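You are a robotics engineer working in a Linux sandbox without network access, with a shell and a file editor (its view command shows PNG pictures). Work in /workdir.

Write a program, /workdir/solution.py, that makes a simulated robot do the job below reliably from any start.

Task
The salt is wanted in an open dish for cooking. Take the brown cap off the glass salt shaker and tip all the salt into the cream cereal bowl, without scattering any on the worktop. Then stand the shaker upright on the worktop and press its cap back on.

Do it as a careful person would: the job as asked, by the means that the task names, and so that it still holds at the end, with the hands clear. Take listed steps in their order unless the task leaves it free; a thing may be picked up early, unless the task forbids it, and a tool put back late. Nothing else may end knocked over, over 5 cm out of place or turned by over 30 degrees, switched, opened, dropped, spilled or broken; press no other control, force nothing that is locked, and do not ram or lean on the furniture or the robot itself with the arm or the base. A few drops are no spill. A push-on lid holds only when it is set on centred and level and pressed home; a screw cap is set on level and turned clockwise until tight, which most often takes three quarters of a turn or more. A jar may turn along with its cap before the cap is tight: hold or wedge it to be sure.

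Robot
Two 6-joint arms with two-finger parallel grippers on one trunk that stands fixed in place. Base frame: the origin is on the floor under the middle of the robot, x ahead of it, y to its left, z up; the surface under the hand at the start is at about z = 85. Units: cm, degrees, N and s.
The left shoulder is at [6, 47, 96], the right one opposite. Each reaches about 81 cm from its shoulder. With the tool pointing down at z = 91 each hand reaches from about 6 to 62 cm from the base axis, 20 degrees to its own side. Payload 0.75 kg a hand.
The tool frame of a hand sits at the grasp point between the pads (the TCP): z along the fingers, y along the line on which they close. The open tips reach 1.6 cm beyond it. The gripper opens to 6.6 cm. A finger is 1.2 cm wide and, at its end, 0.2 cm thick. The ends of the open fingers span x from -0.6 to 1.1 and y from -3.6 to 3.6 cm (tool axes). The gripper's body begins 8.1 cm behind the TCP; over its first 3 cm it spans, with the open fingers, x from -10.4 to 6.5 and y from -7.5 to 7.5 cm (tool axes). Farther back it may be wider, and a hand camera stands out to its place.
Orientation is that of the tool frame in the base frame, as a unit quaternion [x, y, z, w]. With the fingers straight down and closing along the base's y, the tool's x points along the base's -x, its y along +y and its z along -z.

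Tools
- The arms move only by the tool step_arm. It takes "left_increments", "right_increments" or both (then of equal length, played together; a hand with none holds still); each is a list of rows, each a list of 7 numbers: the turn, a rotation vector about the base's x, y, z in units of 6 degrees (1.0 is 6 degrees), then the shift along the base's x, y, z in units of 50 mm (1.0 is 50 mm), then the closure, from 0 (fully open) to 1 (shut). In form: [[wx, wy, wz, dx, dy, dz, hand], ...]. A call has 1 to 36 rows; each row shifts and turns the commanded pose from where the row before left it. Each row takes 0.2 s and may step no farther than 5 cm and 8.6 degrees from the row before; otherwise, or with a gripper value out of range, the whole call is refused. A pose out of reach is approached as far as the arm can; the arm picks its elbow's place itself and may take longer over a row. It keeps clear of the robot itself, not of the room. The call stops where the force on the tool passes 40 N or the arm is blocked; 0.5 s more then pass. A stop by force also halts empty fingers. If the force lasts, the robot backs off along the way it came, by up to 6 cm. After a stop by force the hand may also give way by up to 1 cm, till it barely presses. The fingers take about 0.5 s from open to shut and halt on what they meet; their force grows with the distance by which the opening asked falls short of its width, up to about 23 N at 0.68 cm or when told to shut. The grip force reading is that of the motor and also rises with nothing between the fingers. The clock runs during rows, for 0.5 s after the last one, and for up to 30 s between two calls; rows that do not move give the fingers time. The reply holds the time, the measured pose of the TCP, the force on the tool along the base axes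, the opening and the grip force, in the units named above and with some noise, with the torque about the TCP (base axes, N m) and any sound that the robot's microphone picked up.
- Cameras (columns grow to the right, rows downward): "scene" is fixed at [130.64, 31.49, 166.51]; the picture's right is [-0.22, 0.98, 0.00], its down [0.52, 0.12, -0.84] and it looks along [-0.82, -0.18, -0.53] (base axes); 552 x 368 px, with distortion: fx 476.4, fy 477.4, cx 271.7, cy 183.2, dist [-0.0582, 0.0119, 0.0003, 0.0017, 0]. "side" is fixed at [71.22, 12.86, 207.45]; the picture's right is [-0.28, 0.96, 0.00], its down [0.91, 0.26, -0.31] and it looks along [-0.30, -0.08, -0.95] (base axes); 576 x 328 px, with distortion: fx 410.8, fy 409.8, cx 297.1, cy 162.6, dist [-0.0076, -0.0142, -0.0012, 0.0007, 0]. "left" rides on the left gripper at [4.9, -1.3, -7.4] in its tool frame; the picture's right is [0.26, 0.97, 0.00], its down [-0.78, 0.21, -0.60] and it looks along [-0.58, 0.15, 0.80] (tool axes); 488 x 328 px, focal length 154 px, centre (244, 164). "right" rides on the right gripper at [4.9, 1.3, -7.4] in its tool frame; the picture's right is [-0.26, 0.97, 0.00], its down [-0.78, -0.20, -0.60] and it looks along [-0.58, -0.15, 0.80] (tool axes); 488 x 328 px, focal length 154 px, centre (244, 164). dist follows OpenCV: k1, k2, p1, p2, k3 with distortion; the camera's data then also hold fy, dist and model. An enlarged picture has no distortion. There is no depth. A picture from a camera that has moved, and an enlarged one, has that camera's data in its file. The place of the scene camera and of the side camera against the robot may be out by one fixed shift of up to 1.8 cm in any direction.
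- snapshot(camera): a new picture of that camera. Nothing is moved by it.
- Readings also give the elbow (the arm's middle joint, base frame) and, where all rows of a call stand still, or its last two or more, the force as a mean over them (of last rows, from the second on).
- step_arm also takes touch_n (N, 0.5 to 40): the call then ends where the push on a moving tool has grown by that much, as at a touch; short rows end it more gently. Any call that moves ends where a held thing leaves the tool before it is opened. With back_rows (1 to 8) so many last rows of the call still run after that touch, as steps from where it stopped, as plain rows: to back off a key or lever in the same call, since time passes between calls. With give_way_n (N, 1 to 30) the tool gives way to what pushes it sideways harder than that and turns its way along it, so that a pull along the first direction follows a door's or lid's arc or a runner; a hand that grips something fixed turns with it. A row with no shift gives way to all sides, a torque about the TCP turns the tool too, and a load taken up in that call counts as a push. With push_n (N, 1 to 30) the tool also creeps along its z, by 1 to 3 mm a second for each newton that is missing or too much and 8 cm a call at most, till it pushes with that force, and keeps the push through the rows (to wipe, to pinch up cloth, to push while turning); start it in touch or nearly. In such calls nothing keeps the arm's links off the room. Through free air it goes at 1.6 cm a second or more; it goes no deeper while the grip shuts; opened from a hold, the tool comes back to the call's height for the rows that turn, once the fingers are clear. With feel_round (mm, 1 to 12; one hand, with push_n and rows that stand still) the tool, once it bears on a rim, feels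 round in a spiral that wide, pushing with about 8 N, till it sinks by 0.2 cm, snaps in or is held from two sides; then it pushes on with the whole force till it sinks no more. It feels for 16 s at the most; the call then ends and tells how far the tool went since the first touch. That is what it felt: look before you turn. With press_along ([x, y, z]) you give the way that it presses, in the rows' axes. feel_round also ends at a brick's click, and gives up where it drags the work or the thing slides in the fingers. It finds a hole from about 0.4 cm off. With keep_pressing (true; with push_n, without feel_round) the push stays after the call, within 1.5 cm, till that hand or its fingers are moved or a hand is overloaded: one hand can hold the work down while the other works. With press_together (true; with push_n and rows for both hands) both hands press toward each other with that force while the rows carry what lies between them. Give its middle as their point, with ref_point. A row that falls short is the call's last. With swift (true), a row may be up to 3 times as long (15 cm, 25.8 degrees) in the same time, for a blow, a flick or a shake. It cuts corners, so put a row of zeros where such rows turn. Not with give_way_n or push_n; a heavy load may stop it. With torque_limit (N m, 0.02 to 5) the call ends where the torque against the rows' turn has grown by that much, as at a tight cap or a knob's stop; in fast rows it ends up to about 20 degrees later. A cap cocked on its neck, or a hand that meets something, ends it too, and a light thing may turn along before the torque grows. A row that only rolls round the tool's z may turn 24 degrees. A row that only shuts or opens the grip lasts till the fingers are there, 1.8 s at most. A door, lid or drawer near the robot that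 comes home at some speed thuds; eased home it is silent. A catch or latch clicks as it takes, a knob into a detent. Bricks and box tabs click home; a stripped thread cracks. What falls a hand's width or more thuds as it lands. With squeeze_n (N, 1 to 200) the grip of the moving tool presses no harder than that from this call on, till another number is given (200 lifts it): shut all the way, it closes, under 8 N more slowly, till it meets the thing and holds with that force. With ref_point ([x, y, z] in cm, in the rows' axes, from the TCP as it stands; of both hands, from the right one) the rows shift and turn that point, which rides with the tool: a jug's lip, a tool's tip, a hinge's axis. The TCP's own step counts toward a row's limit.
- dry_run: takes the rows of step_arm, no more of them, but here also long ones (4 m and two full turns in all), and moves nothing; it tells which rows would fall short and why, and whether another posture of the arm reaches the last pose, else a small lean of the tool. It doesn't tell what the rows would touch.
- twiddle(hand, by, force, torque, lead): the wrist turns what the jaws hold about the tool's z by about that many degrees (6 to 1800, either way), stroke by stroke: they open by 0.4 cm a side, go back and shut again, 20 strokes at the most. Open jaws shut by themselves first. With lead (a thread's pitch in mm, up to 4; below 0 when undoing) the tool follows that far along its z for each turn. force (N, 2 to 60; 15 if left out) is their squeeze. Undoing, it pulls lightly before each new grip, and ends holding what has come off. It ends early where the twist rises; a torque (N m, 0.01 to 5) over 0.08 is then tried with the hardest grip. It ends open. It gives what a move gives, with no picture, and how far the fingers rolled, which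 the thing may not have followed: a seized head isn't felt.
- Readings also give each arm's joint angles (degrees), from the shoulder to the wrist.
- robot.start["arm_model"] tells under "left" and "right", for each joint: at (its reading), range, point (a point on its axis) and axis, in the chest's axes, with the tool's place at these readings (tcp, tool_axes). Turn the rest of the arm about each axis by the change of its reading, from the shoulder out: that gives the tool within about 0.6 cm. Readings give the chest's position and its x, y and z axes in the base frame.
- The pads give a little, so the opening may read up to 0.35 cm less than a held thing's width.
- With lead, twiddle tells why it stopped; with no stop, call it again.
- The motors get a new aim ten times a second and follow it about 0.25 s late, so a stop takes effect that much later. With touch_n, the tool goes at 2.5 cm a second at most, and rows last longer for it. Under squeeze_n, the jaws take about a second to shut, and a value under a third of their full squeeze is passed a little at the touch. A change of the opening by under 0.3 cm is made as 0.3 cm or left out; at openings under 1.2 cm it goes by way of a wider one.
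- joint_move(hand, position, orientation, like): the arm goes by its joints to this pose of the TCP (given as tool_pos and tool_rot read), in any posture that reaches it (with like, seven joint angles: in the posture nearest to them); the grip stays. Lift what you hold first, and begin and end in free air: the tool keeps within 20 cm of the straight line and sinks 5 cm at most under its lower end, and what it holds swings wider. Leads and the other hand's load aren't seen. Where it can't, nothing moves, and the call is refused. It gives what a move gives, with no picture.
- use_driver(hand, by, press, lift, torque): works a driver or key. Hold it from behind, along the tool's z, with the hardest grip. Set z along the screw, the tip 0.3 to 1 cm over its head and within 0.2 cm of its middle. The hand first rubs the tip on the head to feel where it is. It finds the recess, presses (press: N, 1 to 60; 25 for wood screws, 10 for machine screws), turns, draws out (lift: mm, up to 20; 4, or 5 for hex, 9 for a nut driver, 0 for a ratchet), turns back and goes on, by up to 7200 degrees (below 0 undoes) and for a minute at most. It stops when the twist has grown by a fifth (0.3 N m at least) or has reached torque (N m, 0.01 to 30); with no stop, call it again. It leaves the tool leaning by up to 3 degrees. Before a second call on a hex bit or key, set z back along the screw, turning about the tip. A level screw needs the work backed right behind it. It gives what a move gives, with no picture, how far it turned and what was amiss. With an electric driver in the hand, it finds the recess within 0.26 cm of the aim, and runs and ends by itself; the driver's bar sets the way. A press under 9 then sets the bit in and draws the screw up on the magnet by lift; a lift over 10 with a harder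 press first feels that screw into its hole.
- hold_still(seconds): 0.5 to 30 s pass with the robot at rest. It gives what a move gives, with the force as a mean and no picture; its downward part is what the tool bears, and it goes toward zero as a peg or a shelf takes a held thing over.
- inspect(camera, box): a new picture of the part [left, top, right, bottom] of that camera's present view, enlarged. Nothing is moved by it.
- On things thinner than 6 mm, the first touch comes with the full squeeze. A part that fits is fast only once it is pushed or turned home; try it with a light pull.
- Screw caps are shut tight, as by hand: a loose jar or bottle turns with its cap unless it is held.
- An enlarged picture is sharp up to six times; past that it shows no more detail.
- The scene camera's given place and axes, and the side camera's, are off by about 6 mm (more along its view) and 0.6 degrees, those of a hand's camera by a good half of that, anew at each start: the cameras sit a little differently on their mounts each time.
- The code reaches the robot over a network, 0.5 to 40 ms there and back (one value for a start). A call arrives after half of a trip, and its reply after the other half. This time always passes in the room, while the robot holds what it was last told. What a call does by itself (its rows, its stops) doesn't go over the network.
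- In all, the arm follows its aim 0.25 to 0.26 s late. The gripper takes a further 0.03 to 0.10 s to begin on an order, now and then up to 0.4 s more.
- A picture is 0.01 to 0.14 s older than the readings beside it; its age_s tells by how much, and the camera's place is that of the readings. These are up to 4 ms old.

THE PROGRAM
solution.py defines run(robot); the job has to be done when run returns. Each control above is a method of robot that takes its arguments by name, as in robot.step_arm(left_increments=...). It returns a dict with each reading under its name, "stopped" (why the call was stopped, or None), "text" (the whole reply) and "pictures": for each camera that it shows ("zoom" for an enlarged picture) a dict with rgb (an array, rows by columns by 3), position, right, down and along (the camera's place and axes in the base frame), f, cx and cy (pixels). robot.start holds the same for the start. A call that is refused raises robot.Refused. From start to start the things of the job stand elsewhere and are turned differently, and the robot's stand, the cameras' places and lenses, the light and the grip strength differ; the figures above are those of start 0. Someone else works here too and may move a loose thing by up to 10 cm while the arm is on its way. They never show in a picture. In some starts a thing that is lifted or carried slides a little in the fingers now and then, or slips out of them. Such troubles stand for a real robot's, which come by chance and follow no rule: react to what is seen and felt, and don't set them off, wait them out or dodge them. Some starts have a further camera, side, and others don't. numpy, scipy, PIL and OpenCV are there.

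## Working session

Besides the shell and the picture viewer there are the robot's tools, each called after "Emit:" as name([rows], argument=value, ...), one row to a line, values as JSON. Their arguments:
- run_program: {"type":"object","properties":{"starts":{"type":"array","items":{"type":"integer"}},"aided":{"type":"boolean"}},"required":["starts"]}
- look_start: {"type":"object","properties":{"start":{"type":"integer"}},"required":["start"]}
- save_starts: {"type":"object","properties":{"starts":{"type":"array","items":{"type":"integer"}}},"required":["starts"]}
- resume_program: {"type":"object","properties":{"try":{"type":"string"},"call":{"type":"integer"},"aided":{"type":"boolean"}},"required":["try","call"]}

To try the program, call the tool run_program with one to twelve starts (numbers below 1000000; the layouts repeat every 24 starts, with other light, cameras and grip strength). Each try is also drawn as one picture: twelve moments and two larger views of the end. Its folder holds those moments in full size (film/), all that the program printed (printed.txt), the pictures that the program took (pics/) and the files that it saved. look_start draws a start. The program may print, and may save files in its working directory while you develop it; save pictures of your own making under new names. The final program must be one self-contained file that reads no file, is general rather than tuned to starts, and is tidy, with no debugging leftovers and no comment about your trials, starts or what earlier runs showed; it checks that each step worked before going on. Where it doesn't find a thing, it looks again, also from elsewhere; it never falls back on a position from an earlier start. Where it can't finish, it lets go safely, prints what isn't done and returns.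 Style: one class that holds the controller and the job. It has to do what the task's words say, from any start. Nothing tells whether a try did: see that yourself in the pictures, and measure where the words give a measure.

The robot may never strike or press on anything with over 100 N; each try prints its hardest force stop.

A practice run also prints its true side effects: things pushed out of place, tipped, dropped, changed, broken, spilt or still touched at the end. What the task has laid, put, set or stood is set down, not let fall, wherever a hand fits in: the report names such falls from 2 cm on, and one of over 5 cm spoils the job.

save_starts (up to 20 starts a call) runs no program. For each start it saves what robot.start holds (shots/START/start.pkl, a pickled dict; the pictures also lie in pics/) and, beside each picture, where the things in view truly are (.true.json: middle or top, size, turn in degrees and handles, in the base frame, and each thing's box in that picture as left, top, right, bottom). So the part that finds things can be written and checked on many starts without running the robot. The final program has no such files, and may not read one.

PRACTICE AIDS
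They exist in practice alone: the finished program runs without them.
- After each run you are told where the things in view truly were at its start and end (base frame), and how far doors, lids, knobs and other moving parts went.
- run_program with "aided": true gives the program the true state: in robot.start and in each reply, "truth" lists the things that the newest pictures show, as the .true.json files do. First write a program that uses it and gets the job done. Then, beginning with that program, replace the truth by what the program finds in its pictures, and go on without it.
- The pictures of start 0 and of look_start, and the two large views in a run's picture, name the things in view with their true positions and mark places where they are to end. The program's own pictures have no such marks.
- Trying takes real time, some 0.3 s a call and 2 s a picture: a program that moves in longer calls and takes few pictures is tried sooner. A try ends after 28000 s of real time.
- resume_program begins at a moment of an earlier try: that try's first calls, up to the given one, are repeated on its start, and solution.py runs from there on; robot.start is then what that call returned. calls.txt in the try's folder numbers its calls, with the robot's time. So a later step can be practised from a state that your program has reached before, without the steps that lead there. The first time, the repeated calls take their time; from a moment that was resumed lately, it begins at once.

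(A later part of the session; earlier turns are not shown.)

View /tmp/zoom_042.png

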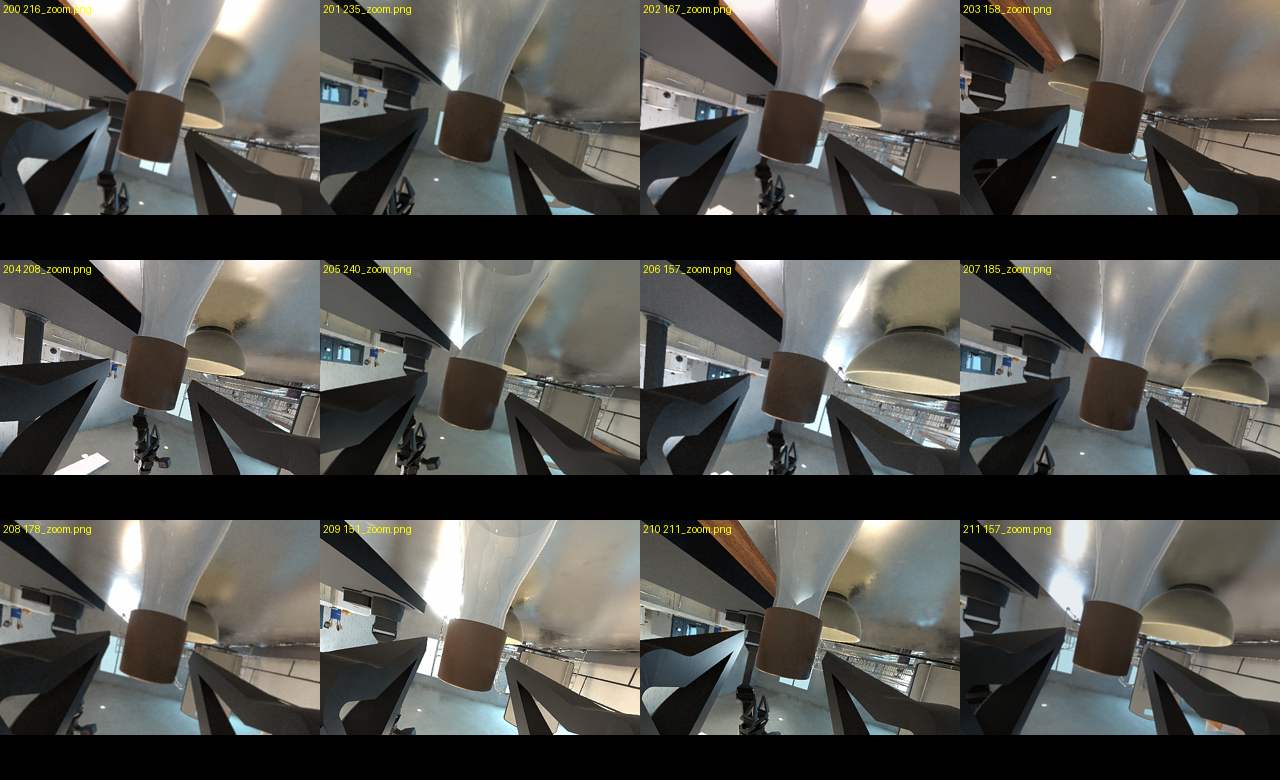

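```bash
cd /workdir; sed -n 1,540p solution.py
```

```text
"""Uncap the salt shaker, empty it into the cereal bowl, stand it up and press the cap back on.

The right hand holds the shaker by its neck and pours; the left hand works the cap. Things are
found by their outlines, and every grip and fit is guided by the camera of the hand that makes it.
Lengths are in cm, angles in degrees.
"""
from collections import namedtuple

import cv2
import numpy as np
from scipy.interpolate import PchipInterpolator
from scipy.ndimage import gaussian_filter, gaussian_filter1d
from scipy.spatial.transform import Rotation

UP = np.array([0.0, 0.0, 1.0])
TOP = 85.0
CAP_R, CAP_H, CAP_MID = 1.85, 3.6, 11.0
MOUTH_R, MOUTH_INNER_R, MOUTH_H = 1.58, 1.39, 10.4
MOUTH_Z = MOUTH_H - CAP_MID
BOWL_R, BOWL_H = 7.4, 6.8
NO_CAP = np.zeros((0, 3, 3))
GLASS_R = PchipInterpolator([0.3, 1, 1.5, 2, 3, 4, 5, 6, 7, 8, 8.5, 9.2, MOUTH_H],
                            [2.68, 2.79, 2.82, 2.81, 2.68, 2.49, 2.19, 1.88, 1.65, 1.5, 1.5, 1.53, MOUTH_R])

# Grips on the standing shaker: height over the worktop, pitch of the tool, opening beforehand.
NECK_GRIP = (7.5, 12.0, 6.6)
CAP_GRIP = (12.2, 25.0, 5.0)
FULL_OPENING = 6.6
WORK_AREA = (24, -48), (80, 38)
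FAIR, CLEAR = 0.46, 0.54  # the quality of an outline's match
SURE = 0.25  # the merit that sightings of the shaker have to add up to
PARKED = {'left': np.array([28, 44, TOP + 32]), 'right': np.array([25, -26, TOP + 33])}
# Where a hand looks for the shaker from: how far back and to the left of its usual place.
VIEWPOINTS = [(0, 0), (8, 6), (5, -7), (-6, 0)]
# Pouring: roll and pitch of the tool; the mouth's place ahead of, left of and above the bowl's foot.
POUR_ENTRY = [(0, 15, -4, -2, 20), (35, 15, -4, -2, 19), (65, 15, -4, -2, 17)]
POUR = [(85, 15, 0, -2.5, 14.3), (130, 15, 0, -2.2, 13.7), (150, 13, 0, -1.2, 14.3), (180, 6, 0, 0, 16.5)]
POUR_EXIT = [(130, 15, 0, -1, 16), (70, 15, 0, 0, 18), (0, 15, 0, 0, 20.5)]
# Hooking the cap over the mouth: its tilt, and its opening's place beside and above the mouth.
HOOK = [(24, 0.6, 0.35), (24, 0.6, 0.35), (24, -0.2, 0.25), (14, -0.5, -0.05), (7, -0.8, -0.25), (2, -1.0, -0.8)]
# Base, shoulder and elbow: how they follow from a posture, what they do to it, and their play.
BIG_JOINTS = np.array([[1, 0, 0, 0, 0, 0], [0, 1, 0, 0, 0, 0], [0, -1, 1, 0, 0, 0]]).T
JOINT_EFFECT = np.array([[1, 0, 0, 0, 0, 0], [0, 1, 1, 0, 0, 0], [0, 0, 1, 0, 0, 0]])
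PLAY = np.array([0.15, 1.0, 0.36])
# The edges of a finger as its hand's camera sees them, in the tool frame with y from the pad's face.
FINGER_EDGES = np.array([[[-1.18, 0.18, -3], [0.21, -0.18, 1.07]], [[0.21, -0.18, 1.07], [1.07, -0.18, 1.07]],
                         [[1.07, 0.02, 1.07], [1.94, 1.64, -3]]])
# Balls (x, y, z, radius) in the tool frame that enclose a hand.
HULL = np.array([[0.3, side * y, z, r] for side in (1, -1)
                 for y, z, r in ((3.4, 0.5, 1), (4, -3, 1.7), (4.5, -6, 2.5), (5.3, -9.7, 2.8))]
                + [[0, 0, -9.7, 3], [4.2, 0, -8.5, 2.6], [-5, 0, -10.5, 3], [-9.5, 0, -10.5, 3.2],
                   [0, 0, -14, 3.8], [0, 0, -19, 3.8]])

Match = namedtuple('Match', 'centre axis quality')


# Geometry

def length(v):
    return np.linalg.norm(v, axis=-1)


def unit(v):
    return v / np.linalg.norm(v, axis=-1, keepdims=True)


def turn_matrix(vector):
    return Rotation.from_rotvec(vector, degrees=True).as_matrix()


def turn_vector(matrix):
    return Rotation.from_matrix(matrix).as_rotvec(degrees=True)


def angle(a, b):
    return np.degrees(np.arctan2(length(np.cross(a, b)), a @ b))


def align(a, b):
    """The shortest turn that takes direction a to direction b."""
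    normal = np.cross(a, b)
    return turn_matrix(normal / max(length(normal), 1e-9) * angle(a, b))


def euler(a, b, c):
    angles = np.stack(np.broadcast_arrays(a, b, c), -1)
    return Rotation.from_euler('ZYZ', angles.reshape(-1, 3), degrees=True).as_matrix().reshape(angles.shape + (3,))


def attitude(yaw, pitch, roll=0.0):
    """Tool axes for fingers that point along yaw and by pitch below level."""
    return euler(yaw, np.add(pitch, 90.0), roll)


def heading(yaw):
    return attitude(yaw, 0.0)[..., 2]


def on_top(place, height):
    """The point at this height over the worktop, straight above or below place."""
    return np.asarray(place) * [1, 1, 0] + (TOP + height) * UP


def level_grid(low, high, height, step):
    x, y = np.meshgrid(np.arange(low[0], high[0], step), np.arange(low[1], high[1], step), indexing='ij')
    return np.stack([x, y, np.full_like(x, TOP + height)], -1)


def bowl_clearance(centres, radii, bowl):
    """The least gap between a set of balls and the bowl."""
    beside = np.maximum(length((centres - bowl)[..., :2]) - BOWL_R, 0)
    above = np.maximum(centres[..., 2] - TOP - BOWL_H, 0)
    return (np.hypot(beside, above) - radii).min(-1)


def hand_clearance(place, axes, bowl):
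    return bowl_clearance(place[..., None, :] + HULL[:, :3] @ np.swapaxes(axes, -1, -2), HULL[:, 3], bowl)


# Outlines. Each takes the eye in the thing's frame (z along its axis, x toward the eye) and gives
# the outline's parts. A part has rows of (point, tangent, point inside); the brown cap comes first.

def flanks(height, radius, eye):
    cosine = (radius + np.gradient(radius, height) * (eye[2] - height)) / eye[0]
    sine = np.sqrt(np.clip(1 - cosine ** 2, 0, 1))
    sides = [np.c_[radius * cosine, side * radius * sine, height] for side in (1, -1)]
    return [np.stack([x, np.gradient(x, axis=0), x * UP], 1)[np.abs(cosine) < 0.95] for x in sides]


def arc(height, radius, middle, half, count):
    a = middle + np.linspace(-half, half, count)
    points = np.c_[radius * np.cos(a), radius * np.sin(a), np.full(count, height)]
    return np.stack([points, np.cross(UP, points), 0 * points], 1)


def glass_flanks(eye, up_to):
    height = np.arange(1, up_to, 0.25)
    return flanks(height - CAP_MID, GLASS_R(height), eye)


def cap_shape(eye):
    height = np.linspace(-1, 1, 16) * (CAP_H / 2 - 0.25)
    near = np.arccos(min(CAP_R / eye[0], 1))
    parts = flanks(height, np.full(16, CAP_R), eye)
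    for end in (CAP_H / 2, -CAP_H / 2):
        faces_eye = (eye[2] - end) * end > 0
        parts.append(arc(end, CAP_R, np.pi, np.pi - near - 0.25, 16) if faces_eye
                     else arc(end, CAP_R, 0, near - 0.25, 16))
    return [np.vstack(parts)]


def capped_shape(eye):
    """The closed shaker, about the middle of its cap."""
    return cap_shape(eye) + glass_flanks(eye, 8.9)


def open_shape(eye):
    """The open shaker, about the place for the middle of its cap."""
    rims = [arc(MOUTH_Z, MOUTH_R, 0, 1.2, 24)]
    if eye[2] - MOUTH_Z > 0.12 * eye[0]:
        rims = [arc(MOUTH_Z, radius, 0, 3.07, 44) for radius in (MOUTH_R, MOUTH_INNER_R)]
    return [NO_CAP, np.vstack(rims)] + glass_flanks(eye, MOUTH_H - 0.2)


def rim_shape(eye):
    """The bowl's rim, about its middle."""
    return [NO_CAP, arc(0, BOWL_R, 0, 3.1, 80)]


# Pictures

def project(picture, points):
    offset = points - picture['position']
    depth = np.maximum(offset @ picture['along'], 0.3)
    x, y = offset @ picture['right'] / depth, offset @ picture['down'] / depth
    if 'dist' in picture:
        k1, k2, p1, p2, _ = picture['dist']
        s = np.minimum(x * x + y * y, 1.5)
        k = 1 + k1 * s + k2 * s * s
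        x, y = x * k + 2 * p1 * x * y + p2 * (s + 2 * x * x), y * k + p1 * (s + 2 * y * y) + 2 * p2 * x * y
    return np.stack([picture['cx'] + picture['f'] * x, picture['cy'] + picture.get('fy', picture['f']) * y], -1)


def pixels_per_cm(picture, point):
    return picture['f'] / max((point - picture['position']) @ picture['along'], 3.0)


def inside(picture, pixels, margin=2):
    size = np.array(picture['rgb'].shape[1::-1])
    return np.all((pixels >= margin) & (pixels < size - margin), -1)


def sample(image, pixels):
    table = pixels.astype(np.float32).reshape(-1, pixels.shape[-2], 2)
    values = cv2.remap(image, table, None, cv2.INTER_LINEAR, borderMode=cv2.BORDER_REPLICATE)
    return values.reshape(pixels.shape[:-1] + image.shape[2:])


def tones(picture, blur):
    """Redness, yellowness and brightness of each pixel, on a log scale."""
    red, green, blue = cv2.split(np.log(cv2.GaussianBlur(picture['rgb'], (0, 0), blur).astype(np.float32) + 4))
    return np.dstack([red - green, green - blue, green])


def brownish(tone):
    red, yellow = tone[..., 0], tone[..., 1]
    return (np.clip((red + yellow - 0.1) / 0.25, 0, 1) * np.clip(red / 0.15, 0, 1)
            * np.exp(-0.5 * ((red - yellow - 0.03) / 0.15) ** 2))


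def creamy(tone):
    return np.exp(-0.5 * (((tone[..., 0] - 0.07) / 0.2) ** 2 + ((tone[..., 1] - 0.22) / 0.3) ** 2))


def cap_likeness(picture, centre):
    """How much each pixel resembles the brownest colour round the supposed middle of the cap."""
    tone = tones(picture, 1.0)
    x, y = np.meshgrid(*[np.linspace(-1.3, 1.3, 11)] * 2)
    patch = sample(tone, project(picture, centre + np.outer(x, picture['right']) + np.outer(y, picture['down'])))
    own = np.median(patch[np.argsort(-brownish(patch))[:70]], 0)
    hue = own[:2] / max(length(own[:2]), 1e-6)
    off = tone - own
    spread = ((off[..., :2] @ hue / 0.16) ** 2 + (off[..., :2] @ [hue[1], -hue[0]] / 0.08) ** 2
              + (off[..., 2] / 0.8) ** 2)
    return (np.exp(-0.5 * spread) * min(1.0, 2 * brownish(own))).astype(np.float32)


def shows_grains(picture, rim):
    """Whether a patch within this rim is grainy, unlike the bowl's smooth glaze."""
    scale = pixels_per_cm(picture, rim)
    light = tones(picture, 0.04 * scale)[..., 2]
    grain = gaussian_filter(np.minimum(np.abs(light - gaussian_filter(light, 0.15 * scale)), 0.08), 0.4 * scale)
    grid = level_grid(rim - 6, rim + 6, BOWL_H, 0.2)
    return np.percentile(sample(grain, project(picture, grid))[length(grid - rim) < 6], 97) > 0.045


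def view_frame(picture, centre, axis):
    side = unit(np.cross(axis, picture['position'] - centre + 1e-6))
    return np.column_stack([np.cross(side, axis), side, axis])


def outline(picture, shape, centre, axis):
    """A shape's outline points, their pixels, the outward normals there, and the part of each."""
    frame = view_frame(picture, centre, axis)
    parts = shape((picture['position'] - centre) @ frame)
    points, tangents, inner = np.moveaxis(np.vstack(parts) @ frame.T, 1, 0)
    pixels = project(picture, centre + points)
    normals = unit((project(picture, centre + points + 0.01 * tangents) - pixels)[:, ::-1] * [1, -1] + 1e-12)
    normals[np.sum(normals * (pixels - project(picture, centre + inner)), 1) < 0] *= -1
    return centre + points, pixels, normals, np.repeat(np.arange(len(parts)), [len(part) for part in parts])


def scan(picture, shape, grid):
    """The places of a level grid where the upright shape best matches the picture, best first."""
    scale = pixels_per_cm(picture, grid.mean((0, 1)))
    blur = max(0.9, 0.2 * scale)
    red, green, blue = cv2.split(np.log(picture['rgb'].astype(np.float32) + 20))
    layers = np.dstack([(red + green + blue) / 3, 2 * (red - green), 2 * (green - blue)])
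    du, dv = (blur * gaussian_filter(layers, (blur, blur, 0), order=order) for order in ((0, 1, 0), (1, 0, 0)))
    tensor = np.dstack([(du * du).sum(2), 2 * (du * dv).sum(2), (dv * dv).sum(2)])
    colour = {capped_shape: brownish, rim_shape: creamy}.get(shape, lambda tone: 1 - brownish(tone))
    tone = tones(picture, 1.6 * blur)
    score = 0.3 + 0.7 * colour(sample(tone, project(picture, grid)))
    if shape is capped_shape:
        belly = grid + (3 - CAP_MID) * UP + GLASS_R(3) * unit((picture['position'] - grid) * [1, 1, 0] + 1e-6)
        score *= 1 - 0.6 * brownish(sample(tone, project(picture, belly)))
    for i in range(0, grid.shape[0], 20):
        for j in range(0, grid.shape[1], 20):
            tile = grid[i:i + 20, j:j + 20]
            middle = tile.mean((0, 1))
            points, _, normals, _ = outline(picture, shape, middle, UP)
            pixels, (u, v) = project(picture, tile[:, :, None] + (points - middle)[::2]), normals[::2].T
            local = sample(tensor, pixels)
            across = np.abs((local * np.c_[u * u, u * v, v * v]).sum(-1))
            edge = np.maximum(np.sqrt(across) - 1.5 * np.sqrt(np.abs(local[..., 0] + local[..., 2] - across)), 0)
            score[i:i + 20, j:j + 20] *= (edge / (edge + 0.018) * inside(picture, pixels)).mean(-1)
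    found = []
    for _ in range(3):
        best = np.unravel_index(score.argmax(), score.shape)
        found.append((score[best], grid[best]))
        score[length(grid - grid[best]) < 4] = 0
    return found


def edge_profiles(picture, likeness, shape, centre, axis, reach):
    """Edge strength across the outline at each of its points, and how each moves with the pose."""
    points, pixels, normals, part = outline(picture, shape, centre, axis)
    shown = inside(picture, pixels, 3)
    points, pixels, normals, part = points[shown], pixels[shown], normals[shown], part[shown]
    if len(points) < 12:
        return None
    scale = pixels_per_cm(picture, centre)
    half = int(reach * scale) + 8
    strips = (pixels[:, None, None] + np.arange(-half, half + 1)[:, None] * normals[:, None, None]
              + np.linspace(-3, 3, 5)[:, None, None] * (normals[:, ::-1] * [1, -1])[:, None, None])
    light = np.log(sample(picture['rgb'], strips).astype(np.float32) + 20)
    across, shading = (length(gaussian_filter1d(light.mean(1), blur, axis=1, order=1)) for blur in (1.0, 3.5))
    along = length(gaussian_filter1d(light[:, 3:].mean(1) - light[:, :2].mean(1), 1.5, axis=1)) / 4.5
    edge = np.maximum(across - along, 0)
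    sharp = np.maximum(edge - shading, 0)
    strength, on_cap = sharp / (sharp + 0.01), part == 0
    if on_cap.any():
        k, n = max(2, int(0.06 * scale)), 2 * half + 1
        brown = np.pad(sample(likeness, strips).mean(1), ((0, 0), (4 * k, 4 * k)), 'edge')
        within, beyond = np.maximum(brown[:, 3 * k:3 * k + n], 0.8 * brown[:, k:k + n]), brown[:, 5 * k:5 * k + n]
        border = 2 * edge / (edge + 0.06) * np.sqrt(within) * (1 - 0.7 * beyond) + 0.3 * np.maximum(within - beyond, 0)
        strength[on_cap] = border[on_cap]
    moves = list(np.eye(3)) + [np.radians(np.cross(e, points - centre)) for e in np.eye(3)]
    jacobian = np.stack([np.sum(normals * (project(picture, points + 0.01 * m) - pixels), 1) / 0.01 for m in moves], 1)
    return strength * inside(picture, strips[:, 2], 1), jacobian, part


def fit(picture, shape, centre, axis, doubt):
    """The best match of the shape near the given pose; doubt is (across, deep, tilt)."""
    random = np.random.default_rng(0)
    likeness = cap_likeness(picture, centre)
    sight = unit(centre - picture['position'])
    deep = np.outer(sight, sight)
    basis = np.zeros((6, 5))
    basis[:3, :3] = doubt[0] * (np.eye(3) - deep) + doubt[1] * deep
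    basis[3:, 3:] = doubt[2] * view_frame(picture, centre, axis)[:, :2]
    weights = np.linspace(2, 0.05, 60) ** 2
    weights /= weights.sum()
    state, covariance = np.zeros(5), np.eye(5)
    for stage in range(5):
        pose = centre + basis[:3] @ state, turn_matrix(basis[3:] @ state) @ axis
        spread = basis @ np.linalg.cholesky(covariance)
        reach = 3 * np.linalg.norm((np.eye(3) - deep) @ spread[:3], 2) + 0.3 * np.linalg.norm(spread[3:], 2) + 0.1
        profiles = edge_profiles(picture, likeness, shape, *pose, min(reach, 4))
        if profiles is None:
            return Match(centre, axis, 0.0)
        strength, jacobian, part = profiles
        half, rows = strength.shape[1] // 2, np.arange(len(strength))
        if stage == 4:
            met = strength[:, half - 1:half + 2].max(1) / np.where(part == 0, 2, 1)
            parts = [met[part == i].mean() for i in (1, 2, 3) if np.sum(part == i) >= 8 and part[0] > 0]
            return Match(*pose, (met.mean() + min(parts, default=met.mean())) / 2)
        gain, origin = jacobian @ basis, state
        for _ in range(4):
            root = np.linalg.cholesky(covariance)
            soft = gaussian_filter1d(strength, max(0.6, np.median(length(gain @ root)) / 5), axis=1)
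            soft *= strength.max(1).mean() / max(soft.max(1).mean(), 1e-6)
            trials = np.vstack([state, state + random.standard_normal((1500, 5)) @ root.T])
            share, index = np.modf(np.clip((trials - origin) @ gain.T + half, 0, 2 * half - 1e-3))
            index = index.astype(int)
            score = (soft[rows, index] * (1 - share) + soft[rows, index + 1] * share).sum(1)
            score -= 0.5 * (trials ** 2).sum(1)
            best = trials[np.argsort(-score)[:len(weights)]]
            state = weights @ best
            covariance = ((best - state).T * weights) @ (best - state) + 0.15 * covariance + 1e-7 * np.eye(5)
        if stage < 2:
            covariance = 2 * covariance


def best_of(matches):
    return max(matches, key=lambda match: match.quality)


def likeliest(votes):
    """Of these (merit, place) pairs: the greatest sum of merits near one place, and that place."""
    sums = [(sum(merit for merit, other in votes if length(other - place) < 4), place) for _, place in votes]
    return max(sums, key=lambda pair: pair[0], default=(0.0, None))


def mount_error(picture, place, axes, opening):
    """How far the open fingers are seen from their known place (tool frame), and the match's quality."""
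    random = np.random.default_rng(0)
    edges = FINGER_EDGES + [0, opening / 2, 0]
    first, last = np.vstack([edges, edges[:, ::-1] * [1, -1, 1]]).transpose(1, 0, 2)[:, :, None] @ axes.T
    points = place + first + (last - first) * np.linspace(0.08, 0.92, 13)[:, None]
    normals = unit((project(picture, place + last) - project(picture, place + first))[..., ::-1] * [1, -1])
    error = np.zeros(3)
    for spread, blur in ((0.6, 3), (0.3, 2), (0.15, 1.2), (0.07, 1), (0.03, 1)):
        light = np.log(cv2.GaussianBlur(picture['rgb'].astype(np.float32).mean(2), (0, 0), blur) + 10)
        trials = error + spread * random.standard_normal((600, 3))
        pixels = project(picture, points + (trials @ axes.T)[:, None, None])
        contrast = sample(light, pixels + blur * normals) - sample(light, pixels - blur * normals)
        score = (contrast / (np.abs(contrast) + 0.5)).mean((1, 2))
        error = trials[np.argsort(-score)[:10]].mean(0)
    return error, score.max()


class SaltJob:
    """Controls the two arms and does the job. A step that goes wrong raises RuntimeError."""

    def __init__(self, robot):
        self.robot = robot
        self.reading = robot.start
        self.fixed = [name for name in ('side', 'scene') if name in robot.start['pictures']]
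        self.shoulder, self.links = {}, {}
        for hand, model in robot.start['arm_model'].items():
            joints = np.array([model['point'][i] for i in (1, 3, 5)] + [model['tcp']])
            self.shoulder[hand] = joints[0] + robot.start['chest position']
            self.links[hand] = length(np.diff(joints, axis=0))
        self.closure = {'left': 0.0, 'right': 0.0}
        self.lead = {'left': np.zeros(3), 'right': np.zeros(3)}
        self.mount = {}  # the error in each hand camera's given place
        self.shaker = self.bowl = self.free_area = None
        self.offset = {'left': np.zeros(3), 'right': np.zeros(3)}  # what a camera sees less the common place
        self.plumb = {'left': UP, 'right': UP}  # the standing shaker's axis, as each hand sees it
        self.held = {}  # centre and axis, in the tool frame, of what each hand holds
        self.yaw = {}
        self.cap = 'on'  # then 'off', 'loose' on the neck, and 'home'
        self.snapped = True  # the cap pops as it comes off and snaps as it goes home
        self.emptied = False
        self.salt_seen = None  # whether it shows in the bowl, once that has been looked at
        self.hooks_missed = 0
        self.setbacks = 0

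    # Readings and motion

    def pose(self, hand):
        place, quaternion = self.reading[hand + '_tool_pos'], self.reading[hand + '_tool_rot']
        return np.array(place), Rotation.from_quat(quaternion).as_matrix()

    def holds(self, hand):
        return self.closure[hand] == 1 and self.reading[hand + '_gripper_width'] > 2.3

    def note(self, reply):
        self.reading = reply
        for line in reply['text'].splitlines():
            if line.startswith('heard') and ('pop' in line or 'snap' in line):
                self.snapped = line.rfind('snap') > line.rfind('pop')
        if reply['stopped']:
            raise RuntimeError(reply['stopped'])

    def follow(self, hand, poses, pace=2.5):
        """Go from each pose to the next in a straight line, by pace cm or twice as many degrees a row.

        The three big joints stick, so the command leads each by its play in the way that it moves."""
        path = poses[:1]
        for (start, before), (end, after) in zip(poses, poses[1:]):
            turn = turn_vector(after @ before.T)
            count = max(1, int(np.ceil(max(length(end - start), length(turn) / 2) / pace)))
            shares = np.arange(1, count + 1) / count
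            path += [(start + (end - start) * s, turn_matrix(turn * s) @ before) for s in shares]
        postures = np.array([self.posture(hand, *pose) for pose in path])
        steps = np.diff(postures @ BIG_JOINTS, axis=0)
        lead, aims = self.lead[hand], [self.pose_in(hand, postures[0])]
        for posture, step in zip(postures[1:], steps):
            lead = np.clip(lead + 8 * step, -PLAY, PLAY)
            aims.append(self.pose_in(hand, posture + (lead - self.lead[hand]) @ JOINT_EFFECT))
        rows = []
        for (start, before), (end, after) in zip(aims, aims[1:]):
            shift, turn = end - start, turn_vector(after @ before.T)
            count = max(1, int(np.ceil(max(length(shift) / 4.8, length(turn) / 8.4))))
            rows += [[*(turn / count / 6).tolist(), *(shift / count / 5).tolist(), self.closure[hand]]] * count
        for first in range(0, len(rows), 36):
            self.note(self.robot.step_arm(**{hand + '_increments': rows[first:first + 36]}))
        missed = (self.posture(hand, *self.pose(hand)) - postures[-1]) @ BIG_JOINTS
        self.lead[hand] = np.clip(lead + np.sign(steps[-1].round(3)) * np.abs(missed), -PLAY, PLAY)

    def shift(self, hand, by, pace=2.0):
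        place, axes = self.pose(hand)
        self.follow(hand, [(place, axes), (place + by, axes)], pace)

    def go(self, hand, place, axes, pace=2.0, within=0.15):
        """Go straight to a pose, and make up for the sag and friction of the joints."""
        place, misses = self.pose_in(hand, self.posture(hand, place, axes))[0], []
        for _ in range(3):
            self.follow(hand, [self.pose(hand), (place, axes)], pace)
            now, now_axes = self.pose(hand)
            misses.append(place - now)
            if length(misses[-1]) < within and length(turn_vector(axes @ now_axes.T)) < 6 * within:
                break
            if len(misses) > 1 and length(np.sum(misses, 0)) > 4 and length(misses[-1] - misses[-2]) < 0.4:
                self.shift(hand, -np.sum(misses[1:], 0))
                raise RuntimeError(f'the {hand} hand is held up')

    def swing(self, hand, place, axes):
        """Go to a pose in free air by even joint motion, which keeps the wrist off its dead point."""
        start, end = self.posture(hand, *self.pose(hand)), self.posture(hand, place, axes)
        steps = np.linspace(0, 1, int(np.abs(end - start).max() / 3.5) + 2)
        self.follow(hand, [self.pose_in(hand, start + (end - start) * s) for s in steps], 4.0)
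        self.go(hand, place, axes, within=0.8)

    def set_fingers(self, hand, opening):
        self.closure[hand] = 1 - opening / FULL_OPENING
        self.follow(hand, [self.pose(hand)] * 6)

    def park(self, hand):
        if length(self.pose(hand)[0] - PARKED[hand]) > 6:
            self.swing(hand, PARKED[hand], attitude(0, 90))

    def overlook(self, hand, y):
        self.swing(hand, np.array([32.0, y, TOP + 30]), attitude(-np.sign(self.shoulder[hand][1]) * 20, 80))

    def withdraw(self, hand):
        """Open the fingers and draw the hand back and up from the shaker."""
        self.set_fingers(hand, 6.0)
        place, axes = self.pose(hand)
        back = -unit(axes[:, 2] * [1, 1, 0])
        rise = max(TOP + 21 - place[2], 0) * UP
        self.follow(hand, [(place, axes), (place + 4 * back + 0.2 * rise, axes), (place + 9 * back + rise, axes)], 2.0)

    # Arm geometry

    def posture(self, hand, place, axes):
        """Azimuth, slopes of upper arm and forearm, and the wrist's roll, bend and roll for a pose."""
        upper, fore, tool = self.links[hand]
        wrist = place - tool * axes[..., 2] - self.shoulder[hand]
        reach = np.minimum(length(wrist), upper + fore - 0.4)
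        azimuth = np.degrees(np.arctan2(wrist[..., 1], wrist[..., 0]))
        slope = np.degrees(np.arcsin(unit(wrist)[..., 2]))
        rise, fall = (np.degrees(np.arccos(np.clip((reach ** 2 + a * a - b * b) / (2 * reach * a), -1, 1)))
                      for a, b in ((upper, fore), (fore, upper)))
        local = np.swapaxes(attitude(azimuth, fall - slope), -1, -2) @ axes
        roll, bend, twist = np.degrees([np.arctan2(local[..., 1, 2], local[..., 0, 2]),
                                        np.arccos(np.clip(local[..., 2, 2], -1, 1)),
                                        np.arctan2(local[..., 2, 1], -local[..., 2, 0])])
        return np.array([azimuth, slope + rise, slope - fall, roll, bend, twist])

    def pose_in(self, hand, posture):
        upper, fore = attitude(posture[0], -posture[1:3])
        axes = fore @ euler(*posture[3:])
        return self.shoulder[hand] + self.links[hand] @ [upper[:, 2], fore[:, 2], axes[:, 2]], axes

    def wrist_pose(self, hand, pose, point, own_axis, goal, axis):
        """The pose that brings a point of the tool frame to goal, and an axis of it as near as may be to axis.

        It differs from the given pose in the wrist and base joints alone, which follow most finely."""
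        place, axes = pose
        tool = self.links[hand][2]
        wrist, lever = place - tool * axes[:, 2], point + tool * UP
        way = unit(np.cross(UP, wrist - self.shoulder[hand]))
        for _ in range(3):
            line = unit(goal - wrist)
            wrist = wrist + way * (length(goal - wrist) - length(lever)) * (way @ line) / max((way @ line) ** 2, 0.1)
        line = unit(goal - wrist)
        axes = align(axes @ lever, line) @ axes
        axes = align(np.cross(line, axes @ own_axis), np.cross(line, axis)) @ axes
        return wrist + tool * axes[:, 2], axes

    def slack(self, hand, place, axes, side):
        """Room to the arm's limits, about in cm, with the wrist bent to one side (1 left, -1 right)."""
        _, _, _, roll, bend, twist = self.posture(hand, place, axes)
        reach = length(place - self.links[hand][2] * axes[..., 2] - self.shoulder[hand])
        sideways = side * np.degrees(np.arcsin(np.sin(np.radians(roll)) * np.sin(np.radians(bend))))
        return np.min([self.links[hand][:2].sum() - 2.5 - reach, reach - 18, (sideways - 6) / 3,
                       (118 - bend) / 3, (170 - np.abs(roll)) / 5, (170 - np.abs(twist)) / 5], 0)
```

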